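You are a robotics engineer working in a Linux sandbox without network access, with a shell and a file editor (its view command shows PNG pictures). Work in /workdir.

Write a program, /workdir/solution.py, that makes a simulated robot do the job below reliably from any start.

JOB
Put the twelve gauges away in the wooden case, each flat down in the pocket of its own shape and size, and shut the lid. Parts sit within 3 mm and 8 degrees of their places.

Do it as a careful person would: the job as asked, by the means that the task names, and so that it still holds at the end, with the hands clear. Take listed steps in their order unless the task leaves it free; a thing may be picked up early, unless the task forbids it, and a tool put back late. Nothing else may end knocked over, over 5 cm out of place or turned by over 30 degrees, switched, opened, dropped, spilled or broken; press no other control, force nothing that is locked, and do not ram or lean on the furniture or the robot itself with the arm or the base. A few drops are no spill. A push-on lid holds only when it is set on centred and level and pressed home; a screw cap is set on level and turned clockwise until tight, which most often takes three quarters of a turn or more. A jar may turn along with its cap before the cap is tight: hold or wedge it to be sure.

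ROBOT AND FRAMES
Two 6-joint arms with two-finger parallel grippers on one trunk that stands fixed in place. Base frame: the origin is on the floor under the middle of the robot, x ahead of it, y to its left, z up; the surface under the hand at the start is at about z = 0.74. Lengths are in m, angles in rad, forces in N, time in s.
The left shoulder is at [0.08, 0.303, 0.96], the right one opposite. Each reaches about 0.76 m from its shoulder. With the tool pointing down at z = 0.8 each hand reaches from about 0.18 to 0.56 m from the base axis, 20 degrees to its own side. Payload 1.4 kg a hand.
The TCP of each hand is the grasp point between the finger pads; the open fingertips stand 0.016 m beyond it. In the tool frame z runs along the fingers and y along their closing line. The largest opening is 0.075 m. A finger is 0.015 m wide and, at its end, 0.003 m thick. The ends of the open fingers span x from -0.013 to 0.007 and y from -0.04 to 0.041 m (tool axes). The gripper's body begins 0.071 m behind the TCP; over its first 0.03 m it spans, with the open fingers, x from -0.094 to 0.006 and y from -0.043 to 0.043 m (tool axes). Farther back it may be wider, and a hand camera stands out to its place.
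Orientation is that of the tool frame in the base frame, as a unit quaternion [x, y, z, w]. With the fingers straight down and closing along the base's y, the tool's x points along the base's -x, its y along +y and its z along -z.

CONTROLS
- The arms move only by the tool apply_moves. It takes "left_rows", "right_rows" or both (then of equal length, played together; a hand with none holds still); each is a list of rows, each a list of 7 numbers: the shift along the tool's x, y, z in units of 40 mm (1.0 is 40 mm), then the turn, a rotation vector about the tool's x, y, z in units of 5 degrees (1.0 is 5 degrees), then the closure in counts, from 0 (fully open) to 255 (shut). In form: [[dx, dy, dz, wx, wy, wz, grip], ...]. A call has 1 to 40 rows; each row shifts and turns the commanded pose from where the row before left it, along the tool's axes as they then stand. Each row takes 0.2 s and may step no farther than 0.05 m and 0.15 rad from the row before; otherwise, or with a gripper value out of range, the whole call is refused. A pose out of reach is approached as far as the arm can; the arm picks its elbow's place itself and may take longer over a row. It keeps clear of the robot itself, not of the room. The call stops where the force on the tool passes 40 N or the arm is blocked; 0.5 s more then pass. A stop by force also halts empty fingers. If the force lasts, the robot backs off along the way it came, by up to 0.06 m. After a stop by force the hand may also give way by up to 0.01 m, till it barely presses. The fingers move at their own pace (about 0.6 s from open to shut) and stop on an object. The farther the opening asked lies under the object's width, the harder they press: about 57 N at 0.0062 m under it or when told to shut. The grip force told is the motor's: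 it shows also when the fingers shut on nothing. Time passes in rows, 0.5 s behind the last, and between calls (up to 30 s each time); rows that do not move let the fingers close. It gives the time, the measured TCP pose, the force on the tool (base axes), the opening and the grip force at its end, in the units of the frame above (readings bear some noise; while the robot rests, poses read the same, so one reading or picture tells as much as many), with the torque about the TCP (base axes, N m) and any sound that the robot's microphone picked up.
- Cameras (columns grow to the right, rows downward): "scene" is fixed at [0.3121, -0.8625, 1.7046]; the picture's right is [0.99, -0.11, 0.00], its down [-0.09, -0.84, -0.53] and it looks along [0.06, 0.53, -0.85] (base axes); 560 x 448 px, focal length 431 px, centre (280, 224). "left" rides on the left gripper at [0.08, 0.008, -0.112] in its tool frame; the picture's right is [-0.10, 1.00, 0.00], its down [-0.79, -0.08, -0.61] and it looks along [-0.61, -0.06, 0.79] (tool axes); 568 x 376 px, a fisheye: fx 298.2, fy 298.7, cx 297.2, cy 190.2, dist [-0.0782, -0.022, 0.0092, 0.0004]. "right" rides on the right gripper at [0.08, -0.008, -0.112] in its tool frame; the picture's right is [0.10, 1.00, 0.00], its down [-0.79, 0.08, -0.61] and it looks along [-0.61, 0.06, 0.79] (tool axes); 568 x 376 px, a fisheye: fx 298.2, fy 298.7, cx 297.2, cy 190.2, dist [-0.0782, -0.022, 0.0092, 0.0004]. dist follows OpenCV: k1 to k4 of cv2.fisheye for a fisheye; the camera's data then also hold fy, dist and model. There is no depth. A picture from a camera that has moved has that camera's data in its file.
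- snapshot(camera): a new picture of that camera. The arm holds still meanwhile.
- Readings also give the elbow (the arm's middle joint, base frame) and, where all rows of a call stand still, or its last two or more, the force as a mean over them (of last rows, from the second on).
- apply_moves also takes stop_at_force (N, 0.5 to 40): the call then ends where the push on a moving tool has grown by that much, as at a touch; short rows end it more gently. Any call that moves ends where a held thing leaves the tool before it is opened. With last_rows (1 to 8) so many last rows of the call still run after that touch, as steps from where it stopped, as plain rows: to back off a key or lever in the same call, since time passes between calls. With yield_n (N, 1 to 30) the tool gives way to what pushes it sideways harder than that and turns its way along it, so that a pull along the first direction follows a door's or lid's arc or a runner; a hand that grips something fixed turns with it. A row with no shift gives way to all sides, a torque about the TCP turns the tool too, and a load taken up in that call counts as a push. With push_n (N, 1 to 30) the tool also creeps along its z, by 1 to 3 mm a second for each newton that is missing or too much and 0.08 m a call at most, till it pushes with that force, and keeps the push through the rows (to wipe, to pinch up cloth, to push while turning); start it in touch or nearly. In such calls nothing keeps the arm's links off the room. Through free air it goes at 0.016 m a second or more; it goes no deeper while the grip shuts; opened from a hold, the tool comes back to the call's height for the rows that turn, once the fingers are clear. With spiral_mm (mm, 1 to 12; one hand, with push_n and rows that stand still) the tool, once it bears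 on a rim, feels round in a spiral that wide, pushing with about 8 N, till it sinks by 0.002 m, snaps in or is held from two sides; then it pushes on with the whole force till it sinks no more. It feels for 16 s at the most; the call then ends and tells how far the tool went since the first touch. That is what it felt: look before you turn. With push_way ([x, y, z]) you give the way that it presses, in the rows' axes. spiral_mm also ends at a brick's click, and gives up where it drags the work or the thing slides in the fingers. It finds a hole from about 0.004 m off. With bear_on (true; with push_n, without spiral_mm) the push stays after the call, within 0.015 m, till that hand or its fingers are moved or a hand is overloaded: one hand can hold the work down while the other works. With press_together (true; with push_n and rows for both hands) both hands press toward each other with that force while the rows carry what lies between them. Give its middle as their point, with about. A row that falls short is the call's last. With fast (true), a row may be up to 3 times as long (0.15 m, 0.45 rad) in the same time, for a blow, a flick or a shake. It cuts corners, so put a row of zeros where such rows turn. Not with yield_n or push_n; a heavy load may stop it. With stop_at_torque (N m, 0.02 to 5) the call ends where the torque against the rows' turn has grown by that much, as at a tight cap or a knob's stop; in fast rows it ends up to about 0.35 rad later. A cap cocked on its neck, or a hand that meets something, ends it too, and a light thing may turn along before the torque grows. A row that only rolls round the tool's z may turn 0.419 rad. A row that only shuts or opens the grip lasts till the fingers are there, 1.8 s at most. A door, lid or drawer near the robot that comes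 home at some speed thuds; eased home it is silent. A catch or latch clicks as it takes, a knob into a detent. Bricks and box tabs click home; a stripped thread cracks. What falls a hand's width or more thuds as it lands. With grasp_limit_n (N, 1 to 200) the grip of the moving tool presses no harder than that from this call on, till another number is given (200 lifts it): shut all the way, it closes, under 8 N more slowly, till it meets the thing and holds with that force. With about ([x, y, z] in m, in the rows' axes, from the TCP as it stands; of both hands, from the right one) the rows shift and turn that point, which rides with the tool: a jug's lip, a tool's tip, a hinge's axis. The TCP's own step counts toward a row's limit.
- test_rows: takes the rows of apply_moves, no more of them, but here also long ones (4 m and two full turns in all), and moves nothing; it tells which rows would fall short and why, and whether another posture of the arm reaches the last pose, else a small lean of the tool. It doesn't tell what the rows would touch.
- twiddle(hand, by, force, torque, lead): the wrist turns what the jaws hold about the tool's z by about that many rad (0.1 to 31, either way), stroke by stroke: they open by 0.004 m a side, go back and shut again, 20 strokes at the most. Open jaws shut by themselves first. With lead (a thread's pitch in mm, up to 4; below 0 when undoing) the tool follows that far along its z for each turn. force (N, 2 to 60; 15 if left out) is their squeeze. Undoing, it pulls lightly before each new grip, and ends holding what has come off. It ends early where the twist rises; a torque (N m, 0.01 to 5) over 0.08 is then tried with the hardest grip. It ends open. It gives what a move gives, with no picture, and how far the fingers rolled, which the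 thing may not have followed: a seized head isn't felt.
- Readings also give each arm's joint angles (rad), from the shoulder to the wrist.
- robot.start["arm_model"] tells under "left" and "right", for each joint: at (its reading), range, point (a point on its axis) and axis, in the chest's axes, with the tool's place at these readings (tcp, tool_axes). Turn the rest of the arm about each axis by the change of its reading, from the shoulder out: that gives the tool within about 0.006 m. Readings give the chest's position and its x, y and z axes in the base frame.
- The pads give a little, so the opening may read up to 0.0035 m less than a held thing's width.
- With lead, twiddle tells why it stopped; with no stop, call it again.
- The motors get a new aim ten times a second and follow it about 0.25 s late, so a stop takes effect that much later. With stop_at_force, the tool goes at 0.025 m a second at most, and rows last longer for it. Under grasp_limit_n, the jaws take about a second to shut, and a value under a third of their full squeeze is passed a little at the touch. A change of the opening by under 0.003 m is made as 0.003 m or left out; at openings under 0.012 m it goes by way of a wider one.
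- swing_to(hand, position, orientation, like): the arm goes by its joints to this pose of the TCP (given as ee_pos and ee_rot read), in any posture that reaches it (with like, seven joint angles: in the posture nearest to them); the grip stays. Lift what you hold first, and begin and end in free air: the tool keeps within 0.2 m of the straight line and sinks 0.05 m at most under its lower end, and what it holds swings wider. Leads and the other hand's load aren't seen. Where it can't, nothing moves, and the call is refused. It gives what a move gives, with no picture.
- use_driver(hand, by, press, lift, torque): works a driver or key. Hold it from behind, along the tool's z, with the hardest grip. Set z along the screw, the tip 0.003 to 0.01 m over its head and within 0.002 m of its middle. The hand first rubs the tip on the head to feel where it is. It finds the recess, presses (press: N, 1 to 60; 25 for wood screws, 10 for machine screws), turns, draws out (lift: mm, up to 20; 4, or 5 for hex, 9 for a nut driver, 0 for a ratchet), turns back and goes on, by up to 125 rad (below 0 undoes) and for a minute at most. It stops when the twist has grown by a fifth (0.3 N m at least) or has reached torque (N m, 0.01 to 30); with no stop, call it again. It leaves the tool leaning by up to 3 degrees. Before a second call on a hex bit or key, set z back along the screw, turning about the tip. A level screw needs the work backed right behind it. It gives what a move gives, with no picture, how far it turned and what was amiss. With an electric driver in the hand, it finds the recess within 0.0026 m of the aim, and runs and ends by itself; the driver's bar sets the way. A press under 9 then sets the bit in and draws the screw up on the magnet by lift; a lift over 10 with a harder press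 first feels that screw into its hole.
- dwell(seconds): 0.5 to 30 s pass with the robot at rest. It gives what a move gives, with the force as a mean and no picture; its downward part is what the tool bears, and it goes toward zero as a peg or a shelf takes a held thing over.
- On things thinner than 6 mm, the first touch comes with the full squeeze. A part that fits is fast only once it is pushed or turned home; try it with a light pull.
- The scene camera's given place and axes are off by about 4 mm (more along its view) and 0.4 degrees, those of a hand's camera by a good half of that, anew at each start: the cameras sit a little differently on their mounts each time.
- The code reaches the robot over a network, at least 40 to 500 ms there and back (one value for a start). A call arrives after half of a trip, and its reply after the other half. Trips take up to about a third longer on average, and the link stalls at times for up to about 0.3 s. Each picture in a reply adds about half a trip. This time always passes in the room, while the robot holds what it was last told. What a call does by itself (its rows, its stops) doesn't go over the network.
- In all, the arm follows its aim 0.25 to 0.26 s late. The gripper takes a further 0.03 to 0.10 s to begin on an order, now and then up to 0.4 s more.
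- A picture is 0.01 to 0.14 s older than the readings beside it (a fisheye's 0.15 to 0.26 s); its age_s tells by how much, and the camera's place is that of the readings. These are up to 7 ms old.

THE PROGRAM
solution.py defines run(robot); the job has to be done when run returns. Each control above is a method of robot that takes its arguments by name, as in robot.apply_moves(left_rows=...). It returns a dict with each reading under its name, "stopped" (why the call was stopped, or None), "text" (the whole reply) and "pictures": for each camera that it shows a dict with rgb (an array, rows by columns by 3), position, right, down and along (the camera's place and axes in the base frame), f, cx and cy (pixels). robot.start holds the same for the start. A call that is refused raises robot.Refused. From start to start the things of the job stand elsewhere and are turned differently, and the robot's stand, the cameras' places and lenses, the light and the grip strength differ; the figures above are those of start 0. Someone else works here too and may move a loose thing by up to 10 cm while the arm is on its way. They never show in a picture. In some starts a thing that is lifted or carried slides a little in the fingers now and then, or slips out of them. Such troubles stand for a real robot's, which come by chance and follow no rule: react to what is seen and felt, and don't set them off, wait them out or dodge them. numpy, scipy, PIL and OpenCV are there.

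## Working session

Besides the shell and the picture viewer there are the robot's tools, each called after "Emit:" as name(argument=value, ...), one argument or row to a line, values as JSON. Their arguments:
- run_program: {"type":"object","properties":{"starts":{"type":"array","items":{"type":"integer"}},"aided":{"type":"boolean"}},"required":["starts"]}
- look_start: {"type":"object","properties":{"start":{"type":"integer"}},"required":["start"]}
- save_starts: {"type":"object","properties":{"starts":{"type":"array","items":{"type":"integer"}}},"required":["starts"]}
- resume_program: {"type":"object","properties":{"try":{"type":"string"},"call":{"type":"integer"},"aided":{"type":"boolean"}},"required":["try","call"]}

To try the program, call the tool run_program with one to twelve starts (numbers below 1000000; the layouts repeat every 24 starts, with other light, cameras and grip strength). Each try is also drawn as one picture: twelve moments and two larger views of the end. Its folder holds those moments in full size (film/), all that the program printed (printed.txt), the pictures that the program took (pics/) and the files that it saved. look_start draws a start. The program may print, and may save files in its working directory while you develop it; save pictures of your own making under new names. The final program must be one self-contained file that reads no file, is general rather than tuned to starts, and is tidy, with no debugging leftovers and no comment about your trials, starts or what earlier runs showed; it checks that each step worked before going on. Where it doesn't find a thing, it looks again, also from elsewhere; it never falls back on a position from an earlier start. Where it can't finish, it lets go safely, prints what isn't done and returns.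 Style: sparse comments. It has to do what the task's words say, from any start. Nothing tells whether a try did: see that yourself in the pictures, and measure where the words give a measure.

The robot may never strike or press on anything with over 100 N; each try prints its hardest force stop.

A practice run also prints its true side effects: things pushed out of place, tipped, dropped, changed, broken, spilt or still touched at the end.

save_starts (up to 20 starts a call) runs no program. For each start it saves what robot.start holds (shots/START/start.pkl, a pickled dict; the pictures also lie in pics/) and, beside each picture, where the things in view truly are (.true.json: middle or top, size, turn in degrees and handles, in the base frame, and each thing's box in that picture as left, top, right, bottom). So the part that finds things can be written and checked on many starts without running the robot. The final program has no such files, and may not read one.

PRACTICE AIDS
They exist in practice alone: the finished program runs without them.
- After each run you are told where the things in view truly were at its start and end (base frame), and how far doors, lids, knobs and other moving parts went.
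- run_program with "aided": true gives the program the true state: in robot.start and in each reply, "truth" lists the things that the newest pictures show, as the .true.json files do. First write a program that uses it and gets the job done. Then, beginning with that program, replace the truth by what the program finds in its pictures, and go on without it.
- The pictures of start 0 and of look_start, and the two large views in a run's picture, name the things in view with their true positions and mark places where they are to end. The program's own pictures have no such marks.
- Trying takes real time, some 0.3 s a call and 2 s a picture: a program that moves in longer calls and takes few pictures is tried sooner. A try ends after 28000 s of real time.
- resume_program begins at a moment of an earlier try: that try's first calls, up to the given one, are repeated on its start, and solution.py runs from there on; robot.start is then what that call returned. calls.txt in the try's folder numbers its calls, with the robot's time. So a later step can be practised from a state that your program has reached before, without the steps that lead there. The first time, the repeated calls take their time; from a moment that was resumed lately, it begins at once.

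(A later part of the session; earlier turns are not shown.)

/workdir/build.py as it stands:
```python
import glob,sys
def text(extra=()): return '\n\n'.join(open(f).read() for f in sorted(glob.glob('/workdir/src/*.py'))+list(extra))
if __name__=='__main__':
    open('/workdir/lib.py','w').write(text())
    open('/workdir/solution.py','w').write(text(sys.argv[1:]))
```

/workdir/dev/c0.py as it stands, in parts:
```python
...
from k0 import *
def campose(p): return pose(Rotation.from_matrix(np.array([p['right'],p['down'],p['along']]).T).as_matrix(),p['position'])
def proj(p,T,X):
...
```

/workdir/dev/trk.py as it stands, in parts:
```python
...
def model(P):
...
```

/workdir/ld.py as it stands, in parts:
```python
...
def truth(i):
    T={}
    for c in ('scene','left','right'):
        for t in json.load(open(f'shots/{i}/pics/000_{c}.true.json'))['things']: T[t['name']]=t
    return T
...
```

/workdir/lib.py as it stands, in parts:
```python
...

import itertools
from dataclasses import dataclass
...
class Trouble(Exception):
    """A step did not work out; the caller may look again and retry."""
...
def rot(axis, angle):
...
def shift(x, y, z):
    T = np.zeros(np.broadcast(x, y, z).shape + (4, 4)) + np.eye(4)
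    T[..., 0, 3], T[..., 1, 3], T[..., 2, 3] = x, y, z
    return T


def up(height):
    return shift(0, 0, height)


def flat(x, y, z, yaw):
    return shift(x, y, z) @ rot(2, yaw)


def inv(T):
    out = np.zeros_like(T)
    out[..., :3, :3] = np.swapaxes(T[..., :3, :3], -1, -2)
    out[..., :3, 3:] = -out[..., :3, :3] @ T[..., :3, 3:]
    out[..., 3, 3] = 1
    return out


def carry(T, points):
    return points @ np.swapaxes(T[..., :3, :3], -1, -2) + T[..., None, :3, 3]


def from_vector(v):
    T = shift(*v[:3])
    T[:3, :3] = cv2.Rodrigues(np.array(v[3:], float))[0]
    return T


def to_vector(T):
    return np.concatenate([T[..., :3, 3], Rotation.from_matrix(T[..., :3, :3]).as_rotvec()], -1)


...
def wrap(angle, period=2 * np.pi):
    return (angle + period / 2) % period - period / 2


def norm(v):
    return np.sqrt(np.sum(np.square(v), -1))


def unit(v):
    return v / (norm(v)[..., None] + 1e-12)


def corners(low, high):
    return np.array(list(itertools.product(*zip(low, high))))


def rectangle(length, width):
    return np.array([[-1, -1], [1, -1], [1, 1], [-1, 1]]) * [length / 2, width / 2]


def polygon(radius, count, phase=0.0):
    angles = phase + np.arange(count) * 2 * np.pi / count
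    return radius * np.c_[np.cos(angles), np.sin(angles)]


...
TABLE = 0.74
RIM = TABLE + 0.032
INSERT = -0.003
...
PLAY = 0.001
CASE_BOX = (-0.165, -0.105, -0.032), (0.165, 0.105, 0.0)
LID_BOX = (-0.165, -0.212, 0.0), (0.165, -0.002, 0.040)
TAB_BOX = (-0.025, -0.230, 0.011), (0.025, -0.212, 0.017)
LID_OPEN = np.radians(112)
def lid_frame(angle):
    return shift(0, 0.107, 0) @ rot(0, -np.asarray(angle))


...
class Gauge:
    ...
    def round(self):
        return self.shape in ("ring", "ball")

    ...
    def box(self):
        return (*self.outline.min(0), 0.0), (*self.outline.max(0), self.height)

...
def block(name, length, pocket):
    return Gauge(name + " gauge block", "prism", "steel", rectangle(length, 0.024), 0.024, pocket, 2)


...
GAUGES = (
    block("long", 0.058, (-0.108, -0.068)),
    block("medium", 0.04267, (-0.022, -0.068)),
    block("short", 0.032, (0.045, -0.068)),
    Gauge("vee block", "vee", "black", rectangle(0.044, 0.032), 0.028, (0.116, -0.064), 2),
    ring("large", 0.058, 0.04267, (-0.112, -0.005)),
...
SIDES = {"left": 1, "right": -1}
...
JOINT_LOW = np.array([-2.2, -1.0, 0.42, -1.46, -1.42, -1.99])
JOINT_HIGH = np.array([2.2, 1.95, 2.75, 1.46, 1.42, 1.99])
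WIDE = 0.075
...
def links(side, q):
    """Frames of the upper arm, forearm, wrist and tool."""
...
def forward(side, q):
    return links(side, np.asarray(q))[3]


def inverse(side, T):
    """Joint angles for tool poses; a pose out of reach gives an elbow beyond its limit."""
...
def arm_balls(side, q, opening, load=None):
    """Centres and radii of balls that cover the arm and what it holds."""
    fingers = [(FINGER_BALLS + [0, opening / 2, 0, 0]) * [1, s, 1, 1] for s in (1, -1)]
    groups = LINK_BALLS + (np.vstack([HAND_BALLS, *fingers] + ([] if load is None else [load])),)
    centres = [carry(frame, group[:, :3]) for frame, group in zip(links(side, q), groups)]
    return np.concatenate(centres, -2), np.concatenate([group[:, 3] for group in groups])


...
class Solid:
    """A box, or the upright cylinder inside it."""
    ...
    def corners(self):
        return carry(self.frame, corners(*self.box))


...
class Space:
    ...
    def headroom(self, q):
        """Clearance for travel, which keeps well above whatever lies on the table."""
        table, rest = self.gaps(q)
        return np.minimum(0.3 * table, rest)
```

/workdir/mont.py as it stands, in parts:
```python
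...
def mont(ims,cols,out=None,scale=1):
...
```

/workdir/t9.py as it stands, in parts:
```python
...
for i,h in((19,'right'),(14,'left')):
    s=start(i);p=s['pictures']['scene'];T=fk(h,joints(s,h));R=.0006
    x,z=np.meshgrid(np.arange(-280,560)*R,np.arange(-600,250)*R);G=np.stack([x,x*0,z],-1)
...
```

```bash
cd /workdir && cat > src/c_belief.py <<'E'
# ---------------------------------------------------------------- estimation

# Mean and spread, in mrad, of the terms by which a joint's true angle differs from its reading.
JOINT_ERRORS = {
    "offset": ((0, 0, 0, 0, 0, 0), (15, 10, 25, 40, 35, 25)),
    "sag": ((0, 1, 4.5, 8, 18, 20), (1, 0.7, 3, 4, 10, 10)),
    "backlash": ((-2.6, -1.1, -1, -1, -1, -1.4), (0.7, 0.7, 0.7, 0.7, 0.7, 0.7)),
    "ripple": ((0, 0, 0, 0, 0, 0), (3.5, 4, 5, 5, 4, 5)),
}
LINK_MASSES = ((1.47, (0, 0, 0.132)), (0.98, (0, 0, 0.126)), (0.87, (0, 0, 0.064)), (0.7, (-0.04, 0, -0.09)))


def adjoint(T):
    R = T[:3, :3]
    return np.block([[R, np.cross(T[:3, 3], R.T).T], [np.zeros((3, 3)), R]])


def gravity_torque(q):
    frames = links(1, q[..., None, :] + 1e-5 * np.eye(7, 6))
    energy = sum(mass * frame[..., 2, :] @ (*at, 1) for (mass, at), frame in zip(LINK_MASSES, frames))
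    return 9.81e5 * (energy[..., 6:] - energy[..., :6])


def on_table(position, turn, height=0.0):
    return np.array([position, position, height, 0, 0, turn])


class Belief:
    """Kalman filter over the poses of things and cameras and the reading errors of the joints."""

    def __init__(self):
        self.slot, self.value, self.parent = {}, {}, {}
        self.reading, self.heading = {}, {}
        self.P = np.zeros((0, 0))
        for hand in SIDES:
            self.heading[hand] = np.zeros(6)
            for term, (mean, spread) in JOINT_ERRORS.items():
                self.put((hand, term), np.array(mean) / 1000, np.array(spread) / 1000)

    def put(self, name, value, spread, parent=None):
        if name not in self.slot:
            self.slot[name] = slice(len(self.P), len(self.P) + 6)
            self.P = np.pad(self.P, (0, 6))
        self.value[name], self.parent[name] = value, parent
        self.P[self.slot[name]] = self.P[:, self.slot[name]] = 0
        self.loosen(name, spread)

    def loosen(self, name, spread):
        self.P[self.slot[name], self.slot[name]] += np.diag(np.square(spread))

    def read(self, hand, q):
        step = np.abs(q - self.reading.get(hand, q))
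        self.reading[hand] = q
        kept = np.exp(-step / 0.4 - np.minimum(5 * step, 0.03))
        slot = self.slot[hand, "ripple"]
        self.value[hand, "ripple"] *= kept
        self.P[slot] *= kept[:, None]
        self.P[:, slot] *= kept
        self.loosen((hand, "ripple"), np.sqrt(1 - kept ** 2) * JOINT_ERRORS["ripple"][1] / 1000)

    @staticmethod
    def factors(q, heading):
        return {"offset": 1, "sag": gravity_torque(q), "backlash": heading, "ripple": 1}

    def error(self, hand, q, heading=0):
        return sum(self.value[hand, term] * factor for term, factor in self.factors(q, heading).items())

    def joints(self, hand):
        return self.reading[hand] + self.error(hand, self.reading[hand], self.heading[hand])

    def pose(self, name):
        if name is None:
            return np.eye(4)
        if name in SIDES:
            return forward(SIDES[name], self.joints(name))
        return self.pose(self.parent[name]) @ self.value[name]

    def twists(self, name):
        """How a frame moves in the room with each entry of the state."""
        J = np.zeros((6, len(self.P)))
        if name in SIDES:
            nudged = forward(SIDES[name], self.joints(name) + 1e-6 * np.eye(6))
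            screws = to_vector(nudged @ inv(self.pose(name))).T / 1e-6
            for term, factor in self.factors(self.reading[name], self.heading[name]).items():
                J[:, self.slot[name, term]] = screws * factor
        elif name is not None:
            J = self.twists(self.parent[name])
            J[:, self.slot[name]] = adjoint(self.pose(name))
        return J

    def relative(self, name, viewer):
        T = self.pose(name)
        return inv(self.pose(viewer)) @ T, adjoint(inv(T)) @ (self.twists(name) - self.twists(viewer))

    def attach(self, name, parent):
        T, H = self.relative(name, parent)
        change = np.eye(len(self.P))
        change[self.slot[name]] = H
        self.P = change @ self.P @ change.T
        self.value[name], self.parent[name] = T, parent

    def correct(self, H, surprise, noise):
        gain = np.linalg.solve(H @ self.P @ H.T + noise, H @ self.P).T
        step = gain @ surprise
        self.P -= gain @ H @ self.P
        self.P = (self.P + self.P.T) / 2
        for name, slot in self.slot.items():
            value = self.value[name]
            self.value[name] = value + step[slot] if value.ndim == 1 else value @ from_vector(step[slot])
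E
cat > src/d_vision.py <<'E'
# ---------------------------------------------------------------- pictures

# z, back edge and thickness of a finger at its sections
FINGER = ((0.016, -0.002, 0.003), (-0.01, -0.021, 0.0065), (-0.048, -0.049, 0.0226), (-0.06, -0.058, 0.0226))


def hand_hulls(opening):
    half = opening / 2
    sections = [corners((back, half, z), (0.006, half + thick, z)) for z, back, thick in FINGER]
    finger = [np.vstack(pair) for pair in zip(sections, sections[1:])]
    rack = corners((-0.03, half - 0.034, -0.072), (0.006, half + 0.024, -0.06))
    body = corners((-0.085, -0.041, -0.16), (-0.001, 0.041, -0.066))
    return finger + [part * [1, -1, 1] for part in finger] + [rack, body]


def camera_pose(data):
    T = shift(*data["position"])
    T[:3, :3] = Rotation.from_matrix(np.array([data["right"], data["down"], data["along"]]).T).as_matrix()
    return T


def sample(image, pixels):
    table = pixels.reshape(len(pixels), -1, 2).astype(np.float32)
    return cv2.remap(image, table, None, cv2.INTER_LINEAR).reshape(pixels.shape[:-1] + image.shape[2:])


def disc(radius):
    return cv2.getStructuringElement(cv2.MORPH_ELLIPSE, (2 * radius + 1, 2 * radius + 1))


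def is_felt(c):
    return (c[..., 0] > 2.1 * c[..., 1] + 3) & (c[..., 1] - c[..., 2] < 0.1 * c[..., 0] + 2)


def is_table(c):
    return (c[..., 2] > 0.96 * c[..., 0]) & (c[..., 2] > 0.93 * c[..., 1]) & (c[..., 1] > 0.98 * c[..., 0]) \
        & (c[..., 1] > 55)


class Picture:
    def __init__(self, camera, data):
        self.camera = camera
        self.rgb = data["rgb"].astype(np.float32)
        self.focal = np.array([data["f"], data.get("fy", data["f"])])
        self.centre = np.array([data["cx"], data["cy"]]) - 0.5
        self.dist = data.get("dist")
        self.pose = camera_pose(data)
        rows, columns = np.indices(self.rgb.shape[:2])
        self.clear = np.zeros(rows.shape, np.uint8)
        self.clear[2:-2, 2:-2] = 1
        if self.dist is not None:
            self.clear[np.hypot(columns - self.centre[0], rows - self.centre[1]) > 0.955 * data["f"]] = 0

    def bend(self, angle):
        if self.dist is None:
            return np.tan(np.minimum(angle, 1.3))
        return angle * np.polyval([*self.dist[::-1], 1], np.minimum(angle, 1.4) ** 2)

    def project(self, points):
        across = norm(points[..., :2]) + 1e-12
        scale = self.bend(np.arctan2(across, points[..., 2])) / across
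        return points[..., :2] * scale[..., None] * self.focal + self.centre

    def pixels(self, points):
        return self.project(carry(inv(self.pose), points))

    def ground(self, pixels, height):
        """Where the rays through pixels meet a level plane."""
        across = (pixels - self.centre) / self.focal
        angles = np.linspace(0, 1.3, 400)
        angle = np.interp(norm(across), self.bend(angles), angles)[..., None]
        rays = np.concatenate([unit(across) * np.sin(angle), np.cos(angle)], -1) @ self.pose[:3, :3].T
        return self.pose[:3, 3] + rays * (height - self.pose[2, 3]) / np.minimum(rays[..., 2:], -1e-3)

    def without(self, hulls, margin=3):
        """Mask of the clear pixels outside the given convex bodies."""
        hidden = np.zeros_like(self.clear)
        for hull in hulls:
            local = carry(inv(self.pose), hull)
            local = local[local[:, 2] > -0.3 * norm(local)]
            if len(local) > 2:
                cv2.fillConvexPoly(hidden, cv2.convexHull(self.project(local).round().astype(np.int32)), 1)
        return self.clear & (1 - cv2.dilate(hidden, disc(margin)))


# ---------------------------------------------------------------- edge models
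# A row holds a piece's middle, half its span, the colour step from its left to its right (zero: any) and a weight.

ANY, TO_FELT, TO_WOOD, TO_TABLE = np.array([[0, 0, 0], [1, -0.7, 0], [-0.3, 1, 0], [-0.3, 0, 1]])


def pieces(starts, ends, length, step=ANY, weights=1.0):
    counts = np.maximum(np.round(norm(ends - starts) / length), 1).astype(int) * (np.asarray(weights) > 0)
    which = np.repeat(np.arange(len(starts)), counts)
    span = (ends - starts)[which] / counts[which, None]
    place = np.arange(len(which)) - (np.cumsum(counts) - counts)[which] + 0.5
    return np.c_[starts[which] + place[:, None] * span, 0.42 * span, np.tile(step, (len(which), 1)),
                 np.broadcast_to(weights, len(starts))[which]]


def raised(outline, z):
    return np.c_[outline, np.full(len(outline), z)]


def loop(outline, z, length, step=ANY, weights=1.0):
    return pieces(raised(outline, z), raised(np.roll(outline, -1, 0), z), length, step, weights)


def normals_of(outline):
    return unit(np.roll(outline, -1, 0) - outline)[:, ::-1] * [1, -1]


def widened(outline, by):
    after = normals_of(outline)
    before = np.roll(after, 1, 0)
    return outline + by * (before + after) / (1 + np.sum(before * after, 1))[:, None]


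LABELS = np.array([
    [-116.38, -85.03, 7.29, 5.66], [-103.31, -85.53, 13.65, 4.45], [-30.65, -85.06, 16.32, 5.61],
    [-12.42, -85.52, 14.29, 4.47], [36.53, -85.08, 6.24, 5.78], [49.42, -85.52, 14.31, 4.5],
    [115.86, -84.92, 14.73, 6.13], [-112.46, -39.03, 37.9, 5.57], [-26.15, -33.63, 28.93, 5.55],
    [45.83, -28.05, 29.04, 5.6], [115.95, -26.24, 36.82, 5.58], [-112.39, 43.79, 38.67, 4.84],
    [-36.2, 47.28, 38.73, 5.74], [36.02, 50.46, 38.9, 5.73], [114.02, 48.94, 36.14, 5.95]]) / 1000
FELT = rectangle(0.31284, 0.19234)


def pocket_outline(gauge):
    outline = gauge.outline * (0.89 if gauge.shape == "ball" else 1.0)
    return widened(outline, PLAY - 0.00005) * (1.006 if gauge.round else 1.0) + gauge.pocket


FELT_EDGES = loop(FELT, -0.0001, 0.012, TO_WOOD)
INSERT_EDGES = np.vstack(
    [loop(pocket_outline(gauge), INSERT, 0.008, TO_FELT) for gauge in GAUGES]
    + [loop(polygon(gauge.bore - 0.0027, 14)[::-1] + gauge.pocket, INSERT, 0.008, TO_FELT)
       for gauge in GAUGES if gauge.bore]
    + [loop(rectangle(*box[2:])[::-1] + box[:2], -0.0013, 0.01, TO_WOOD, 0.5) for box in LABELS])


def case_edges(eye):
    outline = rectangle(0.3298, 0.2098)
    facing = np.sum(normals_of(outline) * (eye[:2] - outline), 1) > 0
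    return np.vstack([FELT_EDGES, INSERT_EDGES, loop(outline, -0.0005, 0.012, TO_TABLE, ~facing * [1, 1, 0, 1]),
                      loop(rectangle(0.329, 0.209), -0.0293, 0.012, TO_TABLE, 0.3 * facing)])


def prism_edges(outline, low, high, eye, length, smooth=False):
    """Outline pieces count in full, those between two visible faces by half."""
    squareness = np.sum(normals_of(outline) * (eye[:2] - outline), 1) / norm(eye)
    facing, plain = squareness > 0, squareness > 0.12
    parts = [loop(outline, z, length, ANY, np.where(facing, 0.5 * plain, 1) if seen else 1.0 * facing)
             for z, seen in ((high, eye[2] > high), (low, eye[2] < low))]
    upright = (facing != np.roll(facing, 1)) + (0 if smooth else 0.5) * (plain & np.roll(plain, 1))
    return np.vstack(parts + [pieces(raised(outline, low), raised(outline, high), length, ANY, upright)])


def gauge_edges(gauge, eye):
    if gauge.shape == "ball":
        sight = eye - [0, 0, gauge.radius]
        near = gauge.radius / norm(sight)
        across = unit(np.cross(sight, [0.01, 0.02, 1]))
        axes = np.array([across, np.cross(unit(sight), across), unit(sight)])
        rim = gauge.radius * (raised(polygon(1.003 * np.sqrt(1 - near ** 2), 32), near) @ axes + [0, 0, 1])
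        return pieces(rim, np.roll(rim, -1, 0), 1.0)
    edges = prism_edges(gauge.outline * (1.006 if gauge.round else 1), 0, gauge.height, eye, 0.006, gauge.round)
    if gauge.bore:
        bore = polygon(1.006 * gauge.bore, 24)
        through = norm(bore + (eye[:2] - bore) * gauge.height / eye[2]) < gauge.bore - 0.002
        edges = np.vstack([edges, loop(bore, gauge.height, 1.0, ANY, 0.5), loop(bore, 0, 1.0, ANY, 0.7 * through)])
    return edges


def gauge_hull(gauge):
    if gauge.shape == "ball":
        return gauge.radius * np.vstack([raised(polygon(np.cos(a), 12), 1 + np.sin(a)) for a in np.arange(-3, 4) / 2])
    return np.vstack([raised(gauge.outline, 0), raised(gauge.outline, gauge.height)])


def box_edges(box, eye, length):
    (x0, y0, low), (x1, y1, high) = box
    return prism_edges(np.array([[x0, y0], [x1, y0], [x1, y1], [x0, y1]]), low, high, eye, length)


def lid_edges(eye):
    return box_edges(LID_BOX, eye, 0.012)


def lid_hulls():
    outline = raised(rectangle(0.321, 0.201) - [0, 0.107], 0.02)
    rails = pieces(outline, np.roll(outline, -1, 0), 0.055)
    halves = np.abs(rails[:, 3:6]) * 1.2 + [0.0045, 0.0045, 0.02]
    return [corners(at - half, at + half) for at, half in zip(rails[:, :3], halves)] + [corners(*TAB_BOX)]


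# ---------------------------------------------------------------- fitting

def edge_frames(picture, T, edges):
    """Pixels, normals and half spans of pieces, and how each moves along its normal with the pose."""
    points = edges[:, :3]
    pixels = picture.project(carry(T, points + 1e-5 * np.eye(4, 3)[:, None]))
    slopes = (pixels[:3] - pixels[3]) / 1e-5
    spans = np.einsum("kni,nk->ni", slopes, edges[:, 3:6])
    normals = unit(spans)[:, ::-1] * [-1, 1]
    pull = np.einsum("kni,ni->nk", slopes, normals)
    return pixels[3], normals, spans, np.c_[pull, np.cross(points, pull)]


def find_steps(picture, mask, edges, pixels, normals, spans, reach):
    """For each piece: how far off the best colour step lies, how clear it is, and whether it could be seen."""
    offsets = np.arange(-reach - 2, reach + 2.01, 0.5)
    across = pixels[:, None] + offsets[:, None] * normals[:, None]
    spots = across[:, :, None] + np.linspace(-1, 1, 7)[:, None] * spans[:, None, None]
    colour = sample(picture.rgb, spots).mean(2)
    free = sample(mask, spots[:, 4:-4, ::3]).min(2) > 0
    change = colour[:, 4:] - colour[:, :-4]
    rise = np.where(edges[:, 6:9].any(1)[:, None], np.einsum("nkc,nc->nk", change, edges[:, 6:9]),
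                    0.6 * norm(2 * change - change.mean(2, keepdims=True)))
    peak = rise[:, 2:-2]
    strength = peak / (3 + 0.05 * colour[:, 4:-4].max(2)) * ((peak >= rise[:, 1:-3]) & (peak > rise[:, 3:-1]) & free)
    best = np.argmax(np.minimum(strength, 3 + 0.1 * strength) * (strength > 0.8)
                     * np.exp(-(offsets[4:-4] / reach) ** 2), 1)
    rows = np.arange(len(edges))
    before, at, after = (rise[rows, best + k] for k in (1, 2, 3))
    clarity = np.clip((strength[rows, best] - 0.8) / 1.5, 0, 1)
    found = offsets[best + 4] + 0.25 * (before - after) / np.minimum(before - 2 * at + after, -1e-6)
    visible = free[:, free.shape[1] // 2]
    return found * (clarity > 0), clarity * visible, visible


@dataclass
class Fit:
    deviation: np.ndarray
    root: np.ndarray
    evidence: np.ndarray
    matched: float
    visible: float

    @property
    def share(self):
        return self.matched / max(self.visible, 1e-9)


def fit_edges(picture, mask, model, T, prior, reaches, deviation=np.zeros(6)):
    """Move a model, expected at T in the camera with covariance `prior`, onto the picture's edges."""
    stiffness = np.linalg.inv(prior + 1e-12 * np.eye(6))
    for reach in reaches:
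        now = T @ from_vector(deviation)
        edges = model(inv(now)[:3, 3])
        pixels, normals, spans, J = edge_frames(picture, now, edges)
        found, clarity, visible = find_steps(picture, mask, edges, pixels, normals, spans, reach)
        step = np.zeros(6)
        for tolerance in reach * np.array([0.8, 0.5, 0.35, 0.3, 0.3]):
            weights = 2 * clarity * edges[:, 9] / (1 + ((found - J @ step) / tolerance) ** 2) ** 2
            information = J.T @ (J * weights[:, None])
            step = np.linalg.solve(information + stiffness, J.T @ (weights * found) - stiffness @ deviation)
        deviation = to_vector(from_vector(deviation) @ from_vector(step))
    misses = found - J @ step
    root = np.linalg.cholesky(information + 1e-3 * np.eye(6)).T
    evidence = root @ deviation + np.linalg.solve(root.T, J.T @ (weights * misses))
    return Fit(deviation, root, evidence, np.sum(edges[:, 9] * (clarity > 0.1) * (np.abs(misses) < 1.0)),
               np.sum(edges[:, 9] * visible))


def felt_votes(picture, mask):
    """+1 on the red insert, below zero on what cannot be it, 0 where the view is blocked."""
    smooth = cv2.GaussianBlur(picture.rgb, (0, 0), 1)
    felt = cv2.morphologyEx(is_felt(smooth).astype(np.uint8), cv2.MORPH_OPEN, disc(1))
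    felt = cv2.morphologyEx(felt, cv2.MORPH_CLOSE, disc(7)) > 0
    return (np.where(felt, 1, np.where(is_table(smooth), -1, -0.4)) * mask).astype(np.float32)


def fit_felt(picture, votes, T, prior):
    """Rough pose of the case from the border of the red region."""
    deviation, stiffness = np.zeros(6), np.linalg.inv(prior + 1e-12 * np.eye(6))
    for reach in (60, 40, 25, 14):
        pixels, normals, _, J = edge_frames(picture, T @ from_vector(deviation), FELT_EDGES)
        offsets = np.arange(-reach, reach + 1)
        profile = sample(votes, pixels[:, None] + offsets[:, None] * normals[:, None])
        best, rows = np.clip(np.argmax(np.cumsum(profile, 1), 1), 4, 2 * reach - 4), np.arange(len(J))
        sure = (profile[rows, best - 2] > 0.5) & (profile[rows, best + 2] < -0.2) & (profile[rows, best + 4] < -0.2)
        step = np.zeros(6)
        for tolerance in reach * np.array([1, 0.5, 0.25, 0.15]):
            weights = 0.1 * sure / (1 + ((offsets[best] - J @ step) / tolerance) ** 2) ** 2
            step = np.linalg.solve(J.T @ (J * weights[:, None]) + stiffness,
                                   J.T @ (weights * offsets[best]) - stiffness @ deviation)
        deviation = to_vector(from_vector(deviation) @ from_vector(step))
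    return deviation


CELL = 0.005
FLOOR = np.stack(np.meshgrid(np.arange(0.0, 1.1, CELL), np.arange(-1.0, 1.0, CELL), indexing="ij"), -1)


def seen_from_above(picture, image, height):
    return sample(image, picture.pixels(np.dstack([FLOOR, np.full(FLOOR.shape[:2], height)])))


def guess_case(votes):
    """Pose of the case, but for a half turn, from votes on the plane of its rim."""
    best = -np.inf, None
    cells = np.stack(np.meshgrid(*[np.arange(-40, 41) * CELL] * 2, indexing="ij"), -1)
    for yaw in np.radians(np.arange(0, 180, 4)):
        inside = np.all(np.abs(cells @ rot(2, yaw)[:2, :2]) < FELT[2], -1).astype(np.float32)
        score = cv2.filter2D(votes, -1, inside, borderType=cv2.BORDER_CONSTANT)
        if score.max() > best[0]:
            best = score.max(), flat(*FLOOR.reshape(-1, 2)[score.argmax()], RIM, yaw)
    return best[1]
E
cat > src/f_arm.py <<'E'
# ---------------------------------------------------------------- moving an arm

FRICTION = np.array([0.006, 0.022, 0.015, 0.012, 0.012, 0.011])
WRIST_LEAD = np.array([0, 0, 0, 1.0, 1.0, 1.0])
MARGIN = 0.025


def joint_line(a, b, step=0.025):
    return np.linspace(a, b, int(np.max(np.abs(b - a) * [1, 1, 1, 0.6, 0.5, 0.3]) / step) + 2)


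def between(marks, values, at):
    return np.stack([np.interp(at, marks, column) for column in values.T], -1)


def effort(side, a, b):
    reach = norm(forward(side, a)[..., :3, 3] - forward(side, b)[..., :3, 3])
    return reach + 0.12 * norm(a - b)


def find_path(space, limits, start, goal):
    """Shortest chain of free joint-space lines; the margin narrows only toward its two ends."""
    side, ends = space.side, np.array([start, goal])
    poses = forward(side, ends)
    room = np.minimum(space.headroom(ends), MARGIN)
    room = room - 0.3 * np.abs(room) - 0.0005

    def free(a, b):
        q = joint_line(a, b)
        away = norm(forward(side, q)[:, None, :3, 3] - poses[:, :3, 3])
        return np.all(space.headroom(q) >= np.minimum(MARGIN, (room + 0.15 * np.maximum(away - 0.02, 0)).min(1)))

    if free(start, goal):
        return ends[1:]
    random = np.random.default_rng(0)
    for count in (60, 400):
        exits = [move for d in (0.025, 0.05, 0.09, 0.15) for move in (up(d) @ poses, poses @ up(-d))]
        mixed = start + random.uniform(-0.3, 1.3, (count, 1)).clip(0, 1) * (goal - start)
        mixed += random.normal(0, 1, (count, 6)) * random.uniform(0.05, 0.5, (count, 1))
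        mixed[:, 1] -= random.uniform(0, 0.8, count) ** 2
        nodes = np.clip(np.vstack([inverse(side, np.vstack(exits)), mixed]), *limits)
        nodes = np.vstack([ends, nodes[space.headroom(nodes) > max(room.min(), 0.004)]])
        costs = effort(side, nodes[:, None], nodes[None]) + 0.03
        costs += np.maximum(MARGIN - space.headroom(nodes), 0) * 6
        checked = set()
        for _ in range(count + 100):
            before = dijkstra(costs, indices=0, return_predecessors=True)[1]
            if before[1] < 0:
                break
            chain = [1]
            while chain[0]:
                chain.insert(0, before[chain[0]])
            for a, b in sorted(zip(chain, chain[1:]), key=min):
                if (a, b) not in checked and not free(nodes[a], nodes[b]):
                    costs[a, b] = costs[b, a] = 0
                    break
                checked.add((a, b))
            else:
                return nodes[chain[1:]]
    raise Trouble("no free way for the arm")


class Arm:
    """Takes true joint angles and allows for reading errors, friction and the slow wrist."""

    def __init__(self, robot, name, belief):
        self.robot, self.name, self.side, self.belief = robot, name, SIDES[name], belief
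        self.camera = name + " camera"
        self.note(robot.start)
        self.command = self.reading
        self.asked_opening = self.opening
        self.drag = {1: FRICTION.copy(), -1: -FRICTION}

    def note(self, reply):
        T = shift(*reply[self.name + "_ee_pos"])
        T[:3, :3] = Rotation.from_quat(reply[self.name + "_ee_rot"]).as_matrix()
        self.belief.read(self.name, inverse(self.side, T))
        self.opening = reply[self.name + "_opening"]

    @property
    def reading(self):
        return self.belief.reading[self.name]

    @property
    def q(self):
        return self.belief.joints(self.name)

    @property
    def pose(self):
        return self.belief.pose(self.name)

    @property
    def limits(self):
        error = self.belief.error(self.name, np.array([0, 0.9, 1.0, 0.8, 0, 0]))
        return JOINT_LOW + np.maximum(error, -0.04), JOINT_HIGH + np.minimum(error, 0.04)

    def reaches(self, q, slack=0.0):
        low, high = self.limits
        return np.all((q > low - slack) & (q < high + slack), -1)

    def solve(self, poses):
        q = inverse(self.side, poses)
        if not np.all(self.reaches(q, np.array([0, 0, 0.13, 0.055, 0.08, 0.055]))):
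            raise Trouble("out of reach")
        return q

    def send(self, commands, **options):
        """Play commanded joint angles as rows; tells why the robot stopped, if it did."""
        commands = np.vstack([self.command, commands])
        poses = forward(self.side, commands)
        steps = to_vector(inv(poses[:-1]) @ poses[1:])
        counts = np.maximum(norm(steps[:, :3]) / 0.048, norm(steps[:, 3:]) / 0.145).astype(int) + 1
        commands = between(np.r_[0, np.cumsum(counts)], commands, np.arange(counts.sum() + 1))
        poses = forward(self.side, commands)
        steps = to_vector(inv(poses[:-1]) @ poses[1:])
        grip = np.clip(255 * (1 - self.asked_opening / WIDE), 0, 255)
        rows = np.c_[steps[:, :3] / 0.04, steps[:, 3:] / np.radians(5), np.full(len(steps), round(grip))]
        for first in range(0, len(rows), 40):
            reply = self.robot.apply_moves(**{self.name + "_rows": rows[first:first + 40].tolist()}, **options)
            self.note(reply)
            if reply["stopped"] or "out of reach" in reply["text"]:
                self.hold_here()
                return reply["stopped"] or "out of reach"
        self.command = commands[-1]
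        return None

    def hold_here(self):
        """Make the commanded pose known again after a call that was cut short."""
        self.command = q = self.reading
        T, s = forward(self.side, q), -self.side
        like = [s * q[0], q[1], 0.0, q[2], q[3], s * q[4] + np.pi / 2, s * q[5]]
        try:
            self.note(self.robot.swing_to(hand=self.name, position=T[:3, 3].tolist(), like=[float(a) for a in like],
                                          orientation=Rotation.from_matrix(T[:3, :3]).as_quat().tolist()))
        except self.robot.Refused:
            pass

    def follow(self, path, pace=1.0, rest=1, lean=0.0, **options):
        """Go through the joint angles of `path`; `lean` is added to the commands, to push."""
        path = np.vstack([self.q, path])
        dense = np.vstack([joint_line(a, b, 0.05) for a, b in zip(path, path[1:])])
        poses = forward(self.side, dense)
        steps = to_vector(inv(poses[:-1]) @ poses[1:])
        lengths = np.max([norm(steps[:, :3]) / 0.042, norm(steps[:, 3:]) / 0.125,
                          np.abs(np.diff(dense, axis=0)).max(1) / 0.16], 0)
        marks = np.r_[0, np.cumsum(lengths + 1e-9)] / pace
        count = int(marks[-1] + min(marks[-1], 2.5)) + 1
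        speeds = np.minimum(np.minimum(np.arange(count) + 1, 0.8 * (count - np.arange(count))), 3)
        rows = between(marks, dense, np.r_[0, np.cumsum(speeds)] * marks[-1] / speeds.sum())
        moves = np.diff(rows, axis=0)
        headings = [self.belief.heading[self.name]]
        for move in moves:
            headings.append(np.where(np.abs(move) > 0.0005 / count, np.sign(move), headings[-1]))
        headings = np.array(headings[1:])
        wanted = rows[1:] - self.belief.error(self.name, rows[1:] - self.q + self.reading, headings)
        commands = wanted + self.drag[1] * (headings > 0) + self.drag[-1] * (headings < 0) + lean
        commands = np.vstack([commands + WRIST_LEAD * moves] + [commands[-1]] * rest)
        self.belief.heading[self.name] = headings[-1]
        return self.send(commands, **options)

    def line(self, goal, count=6):
        start = self.pose
        turn = to_vector(inv(start) @ goal) * [0, 0, 0, 1, 1, 1]
        return np.array([shift(*(u * (goal - start)[:3, 3])) @ start @ from_vector(u * turn)
                         for u in np.arange(1, count + 1) / count])

    def slide(self, goal, pace=0.3, **options):
        return self.follow(self.solve(self.line(goal)), pace, **options)

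    def learn_drag(self):
        for way in (1, -1):
            seen = way * np.clip(way * (self.command - self.reading), 0.2 * FRICTION, 2.2 * FRICTION)
            self.drag[way] = np.where(self.belief.heading[self.name] == way, seen, self.drag[way])

    def miss(self, goal):
        step = to_vector(inv(self.pose) @ goal)
        return max(norm(step[:3]), 0.05 * norm(step[3:]))

    def settle(self, goal, tolerance=0.001, tries=3):
        """Bring the tool to a pose nearby, through free air."""
        for _ in range(tries):
            if self.miss(goal) < tolerance:
                return
            stopped = self.slide(goal)
            if stopped:
                raise Trouble(stopped)
            self.learn_drag()

    def travel(self, space, goal, pace=1.0):
        stopped = self.follow(find_path(space, self.limits, self.q, goal), pace)
        if stopped:
            raise Trouble(stopped)

    def jaws(self, opening, **options):
        self.asked_opening = opening
        self.send([self.command] * 2, **options)
E
cat > src/e_scene.py <<'E'
# ---------------------------------------------------------------- what is where

class Scene:
    def __init__(self, robot):
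        self.robot = robot
        self.belief = Belief()
        self.arms = {name: Arm(robot, name, self.belief) for name in SIDES}
        self.mounts = {}
        self.seated, self.lying, self.held = set(), {}, None
        pictures = robot.start["pictures"]
        self.belief.put("scene camera", camera_pose(pictures["scene"]), [0.003, 0.003, 0.006, 0.006, 0.006, 0.006])
        for name, arm in self.arms.items():
            self.mounts[name] = inv(forward(arm.side, arm.reading)) @ camera_pose(pictures[name])
            self.belief.put(arm.camera, self.mounts[name], [0.0016, 0.0016, 0.003, 0.004, 0.004, 0.004], name)
        self.belief.put("case", np.eye(4), np.zeros(6))
        self.belief.put("lid", lid_frame(LID_OPEN), [0, 0, 0, 0.04, 0, 0], "case")

    @property
    def case(self):
        return self.belief.pose("case")

    @property
    def lid_angle(self):
        lid = self.belief.value["lid"]
        return np.arctan2(lid[1, 2], lid[1, 1])

    def snap(self, camera, data=None):
        data = data or self.robot.snapshot(camera=camera)["pictures"][camera]
        picture = Picture(camera + " camera", data)
        hulls = []
        for name, arm in self.arms.items():
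            if name == camera:
                self.belief.read(name, inverse(arm.side, picture.pose @ inv(self.mounts[name])))
                tool = self.belief.pose(arm.camera) @ inv(self.mounts[name])
                hulls += [carry(tool, part) for part in hand_hulls(arm.opening)]
            else:
                shell = gauge_hull(GAUGES[-1]) / GAUGES[-1].radius - [0, 0, 1]
                hulls += [at + size * shell for at, size in zip(*arm_balls(arm.side, arm.q, arm.opening))]
        picture.pose = self.belief.pose(picture.camera)
        picture.clear = picture.without(hulls, 5)
        return picture

    def gauge_hulls(self, but=None):
        poses = {**self.lying, **{gauge: self.case @ gauge.seat for gauge in self.seated}}
        if self.held:
            poses[self.held] = self.belief.pose("gauge")
        return [carry(pose, gauge_hull(gauge)) for gauge, pose in poses.items() if gauge is not but]

    def lid_hulls(self):
        return list(carry(self.belief.pose("lid"), np.array(lid_hulls())))

    def expect(self, picture, name):
        T, H = self.belief.relative(name, picture.camera)
        return T, H @ self.belief.P @ H.T

    def accept(self, picture, name, fit, slack=np.zeros((6, 6))):
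        H = self.belief.relative(name, picture.camera)[1]
        self.belief.correct(fit.root @ H, fit.evidence, np.eye(6) + fit.root @ slack @ fit.root.T)
        picture.pose = self.belief.pose(picture.camera)

    def fit_case(self, picture):
        T, prior = self.expect(picture, "case")
        mask = picture.without(self.gauge_hulls() + self.lid_hulls())
        fit = fit_edges(picture, mask, case_edges, T, prior, (8, 4, 2.5, 2))
        if fit.share < 0.7:
            rough = fit_felt(picture, felt_votes(picture, picture.clear), T, prior)
            again = fit_edges(picture, picture.clear, case_edges, T, prior, (8, 6, 4, 2.5, 2), rough)
            fit = max(fit, again, key=lambda f: f.matched)
        return fit

    def track_case(self, picture):
        fit = self.fit_case(picture)
        good = fit.matched > 35 and fit.share > 0.5
        if good:
            self.accept(picture, "case", fit)
        return good

    def find_case(self, pictures):
        votes = sum(seen_from_above(picture, felt_votes(picture, picture.clear), RIM) for picture in pictures)
        guess = guess_case(votes)
        scores = []
        for pose in (guess, guess @ rot(2, np.pi)):
            self.belief.put("case", pose, on_table(0.03, 0.15))
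            scores.append(sum(self.fit_case(picture).matched for picture in pictures))
        self.belief.put("case", guess @ rot(2, np.pi * np.argmax(scores)), on_table(0.03, 0.15))
        self.scores = scores
        return any([self.track_case(picture) for picture in pictures])
E
cat > t13.py <<'E'
import os;os.environ['OPENBLAS_NUM_THREADS']='1'
from lib import *;from ld import *
import time,sys
cv2.setNumThreads(1);np.set_printoptions(linewidth=200,suppress=True,precision=1)
class R: pass
for i in map(int,sys.argv[1:]) if sys.argv[1:] else range(40):
    r=R();r.start=start(i);t=time.time();S=Scene(r);P=[S.snap(c,r.start['pictures'][c]) for c in('scene','left','right')]
    ok=S.find_case(P);t=time.time()-t;c=truth(i)['gauge case'];d=to_vector(inv(flat(*c['centre'][:2],RIM,np.radians(c['yaw'])))@S.case)
    print(i,ok,np.round(S.scores),d[:2]*1e3,'%.1f'%np.degrees(d[5]),['%d/%d'%(f.matched,f.visible) for f in map(S.fit_case,P)],'%.1fs'%t)
E
python3 build.py && python3 t13.py
```

```text
0 True [650. 315.] [ 0.3 -0.5] 0.7 ['447/455', '160/199', '33/186'] 0.9s
1 True [ 470. 1127.] [ 0.9 -1.3] -0.2 ['457/480', '280/325', '385/428'] 1.0s
2 True [364. 927.] [-0.5  0.5] 0.3 ['441/461', '121/128', '363/396'] 1.0s
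3 True [367. 947.] [  4.3 -11.2] -0.5 ['109/111', '453/475', '379/430'] 0.7s
4 True [330. 965.] [-3.3  0.1] -0.3 ['467/491', '223/241', '263/292'] 1.0s
5 True [317. 769.] [1.6 1.8] -0.0 ['322/334', '135/139', '284/295'] 0.9s
6 True [ 427. 1219.] [-0.2 -2.4] 0.5 ['464/478', '352/399', '409/437'] 0.8s
7 True [ 397. 1115.] [0.9 2.8] -0.6 ['427/452', '342/387', '357/402'] 0.9s
8 True [ 436. 1178.] [-3.8 -1.8] 0.1 ['443/455', '307/325', '411/430'] 0.9s
9 True [334. 781.] [-1.6 -4.3] -0.4 ['212/224', '274/304', '336/369'] 0.8s
10 True [ 377. 1006.] [1.6 0.3] 0.1 ['225/246', '429/477', '379/442'] 0.8s
11 True [ 409. 1131.] [ -2.3 -11.4] -0.8 ['384/401', '366/407', '364/390'] 0.9s
12 True [ 437. 1126.] [ 2.7 -7.7] -0.2 ['356/367', '436/455', '334/348'] 0.8s
13 True [ 441. 1128.] [ 0.3 -2.3] -0.8 ['390/413', '343/417', '401/455'] 0.9s
14 True [ 423. 1080.] [-2.6  2.8] 0.3 ['396/408', '261/280', '416/441'] 0.9s
15 True [ 476. 1083.] [1.6 5.1] -0.5 ['468/481', '395/434', '202/211'] 0.8s
16 True [ 484. 1190.] [-4.3 -4.7] -0.0 ['436/450', '418/445', '340/373'] 0.9s
17 True [368. 968.] [6.7 0.6] 0.5 ['439/458', '205/223', '323/355'] 0.8s
18 True [ 425. 1137.] [-1.  -3.6] 0.3 ['376/402', '359/394', '385/430'] 0.8s
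19 True [864. 439.] [-2.2  0.5] -0.1 ['438/462', '346/404', '129/149'] 1.1s
20 True [ 455. 1203.] [1.9 2.6] -0.1 ['467/484', '354/378', '401/435'] 1.3s
21 True [638. 317.] [0.6 1.2] -0.4 ['430/457', '89/99', '108/125'] 1.2s
22 True [ 423. 1198.] [2.5 2.8] 0.0 ['462/480', '359/392', '402/414'] 1.3s
23 True [ 408. 1080.] [-1.1  5.7] 1.2 ['342/358', '382/406', '386/427'] 1.5s
24 True [788. 345.] [ 4.8 -2.4] -0.7 ['406/415', '190/227', '180/195'] 1.1s
25 True [394. 966.] [-1.9 -0.8] -0.2 ['396/417', '287/315', '277/324'] 0.9s
26 True [358. 938.] [-0.3  0.1] -0.2 ['420/434', '163/169', '330/353'] 0.9s
27 True [ 417. 1214.] [ 1.9 -7.8] -0.7 ['395/406', '408/435', '398/428'] 1.0s
28 True [1235.  486.] [-1.9  1.8] -0.3 ['474/479', '353/428', '365/414'] 1.2s
29 True [318. 825.] [0.2 0. ] -0.2 ['375/390', '123/131', '287/300'] 1.2s
30 True [ 412. 1151.] [ 1.5 -1.7] 0.5 ['439/453', '291/337', '423/435'] 0.8s
31 True [ 377. 1098.] [0.2 0.5] -0.6 ['473/480', '376/423', '258/292'] 1.0s
32 True [339. 857.] [-0.4 -0.2] -0.3 ['409/447', '289/304', '181/209'] 0.9s
33 True [ 387. 1062.] [-0.8  0.2] -0.3 ['467/480', '271/306', '325/351'] 1.0s
34 True [ 378. 1051.] [2.4 1.5] 0.4 ['231/242', '424/438', '418/444'] 1.0s
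35 True [ 451. 1235.] [-4.9 -9.2] 0.3 ['429/443', '387/411', '400/427'] 0.8s
36 True [ 400. 1120.] [ 0.3 -3.9] -0.3 ['446/452', '323/353', '333/362'] 1.0s
37 True [ 432. 1137.] [ 1.4 -4.5] -1.0 ['349/374', '381/431', '409/456'] 1.0s
38 True [ 406. 1064.] [-2.8  3.7] 0.2 ['448/461', '275/289', '367/404'] 1.3s
39 True [ 503. 1017.] [2.3 6.9] -0.7 ['447/458', '380/432', '177/198'] 1.2s
```

```bash
cd /workdir && df -h . | tail -1 && cat > src/d_vision2.py <<'E'
# ---------------------------------------------------------------- recognising gauges

BEARINGS = 8


def edge_maps(picture):
    """Strength of thin edges, and evidence for an edge across each bearing."""
    smooth = cv2.GaussianBlur(picture.rgb, (0, 0), 0.8)
    vivid = 2 * smooth - smooth.mean(2, keepdims=True)
    gx, gy = cv2.Sobel(vivid, -1, 1, 0), cv2.Sobel(vivid, -1, 0, 1)
    xx, xy, yy = (np.einsum("ijc,ijc->ij", a, b) for a, b in ((gx, gx), (gx, gy), (gy, gy)))
    bearing = np.arctan2(2 * xy, xx - yy) / 2
    size = 0.15 * np.sqrt(np.hypot(xx - yy, 2 * xy))
    here, across = np.dstack(np.indices(size.shape, np.float32)[::-1]), np.dstack([np.cos(bearing), np.sin(bearing)])
    near, far = ([sample(size, here + s * across) for s in (d, -d)] for d in (1, 3))
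    strength = (size - np.minimum(*far)) * (size >= np.maximum(*near)) / (3 + 0.05 * smooth.max(2))
    maps = [np.clip((strength - 0.45) / 0.7, 0, 1)
            * np.clip(2 - np.abs(wrap(bearing - k * np.pi / BEARINGS, np.pi)) / 0.28, 0, 1) for k in range(BEARINGS)]
    return strength, np.array([np.minimum(2.3 * cv2.GaussianBlur(m, (0, 0), 0.85), 1) for m in maps])


def find_blobs(picture, mask):
    """Centres and pixels of the gauge-sized things that stand out from the table."""
    edges = cv2.dilate((picture.edges[0] > 0.9).astype(np.uint8) & mask, disc(2))
    table = is_table(cv2.blur(picture.rgb, (3, 3)))
    for contour in cv2.findContours(edges, cv2.RETR_LIST, cv2.CHAIN_APPROX_SIMPLE)[0]:
        outline = cv2.convexHull(contour)
        if cv2.contourArea(contour, True) > 0 or cv2.contourArea(outline) < 90:
            continue
        centre, size, _ = cv2.minAreaRect(outline)
        spot = picture.ground(np.array(centre), TABLE + 0.014)
        extent = (np.array(size) - 4) * norm(spot - picture.pose[:3, 3]) / picture.focal[0]
        if extent.min() < 0.012 or not 0.02 < extent.max() < 0.2 or norm(spot[:2] - [0.3, 0]) > 0.85 or spot[0] < 0.05:
            continue
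        inside = cv2.fillConvexPoly(np.zeros_like(edges), outline, 1)
        around = (cv2.dilate(inside, disc(3)) - inside) & mask > 0
        if around.any() and table[around].mean() > 0.3:
            yield np.array(centre), extent, inside


def match_gauge(picture, evidence, gauge, spot, yaws, reach):
    """Best score and pose of a gauge whose foot is within `reach` pixels of a spot."""
    best = -np.inf, None
    windows = np.lib.stride_tricks.sliding_window_view(evidence, (2 * reach + 1,) * 2, (1, 2))
    middle = np.array([spot]) + [0, 0, gauge.height / 2]
    for yaw in yaws:
        T = inv(picture.pose) @ flat(*spot, yaw)
        edges = gauge_edges(gauge, inv(T)[:3, 3])
        tails, heads = picture.project(carry(T, edges[:, :3] + np.multiply.outer([-1, 1], edges[:, 3:6])))
        u, v = np.clip(np.round((heads + tails) / 2).astype(int) - reach, 0, np.array(windows.shape[2:0:-1]) - 1).T
        bearings = np.round(np.arctan2(*(heads - tails).T * [[1], [-1]]) * BEARINGS / np.pi).astype(int) % BEARINGS
        lengths = edges[:, 9] * norm(heads - tails) * norm(T[:3, 3]) / picture.focal[0]
        scores = np.tensordot(lengths.astype(np.float32), windows[bearings, v, u], 1)
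        if scores.max() > best[0]:
            best = scores.max(), yaw, np.unravel_index(scores.argmax(), scores.shape)[::-1], lengths.sum()
    x, y, _ = picture.ground(picture.pixels(middle)[0] + best[2] - reach, middle[0, 2])
    return best[0], flat(x, y, spot[2], best[1]), best[3]
E
python3 - <<'E'
import re
s=open('/workdir/src/d_vision.py').read()
s=s.replace('''    def bend(self, angle):''','''    @functools.cached_property
    def edges(self):
        return edge_maps(self)

    def bend(self, angle):''')
open('/workdir/src/d_vision.py','w').write(s)
s=open('/workdir/src/a_geometry.py').read()
s=s.replace('import itertools','import functools\nimport itertools')
open('/workdir/src/a_geometry.py','w').write(s)
E
cat > t14.py <<'E'
import os;os.environ['OPENBLAS_NUM_THREADS']='1'
from lib import *;from ld import *;from mont import mont
import time,sys
cv2.setNumThreads(1);np.set_printoptions(linewidth=200,suppress=True,precision=1)
class R: pass
ims=[]
for i in map(int,sys.argv[1:]):
    r=R();r.start=start(i);S=Scene(r);P=[S.snap(c,r.start['pictures'][c]) for c in('scene','left','right')]
    ok=S.find_case(P)
    for p in P:
        t=time.time();p.pose=S.belief.pose(p.camera)
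        mask=p.without(S.lid_hulls()+[Solid(S.case,CASE_BOX).corners()])
        im=(p.rgb*(.6+.4*mask[...,None])).astype(np.uint8);im[(p.edges[0]>.9)&(mask>0)]=(255,0,255)
        for c,e,ins in find_blobs(p,mask): cv2.drawContours(im,cv2.findContours(ins,0,1)[0],-1,(0,255,0))
        ims.append(im[...,::-1]);print(time.time()-t)
mont(ims,3,'v/m.png')
E
python3 build.py && python3 t14.py 3 15 20
```

```text
/dev/vda        252G  2.1G   80G   3% /
0.1294107437133789
0.10763883590698242
0.10421228408813477
0.09875822067260742
0.0866086483001709
0.07827234268188477
0.09945249557495117
0.07427763938903809
0.07782435417175293
```

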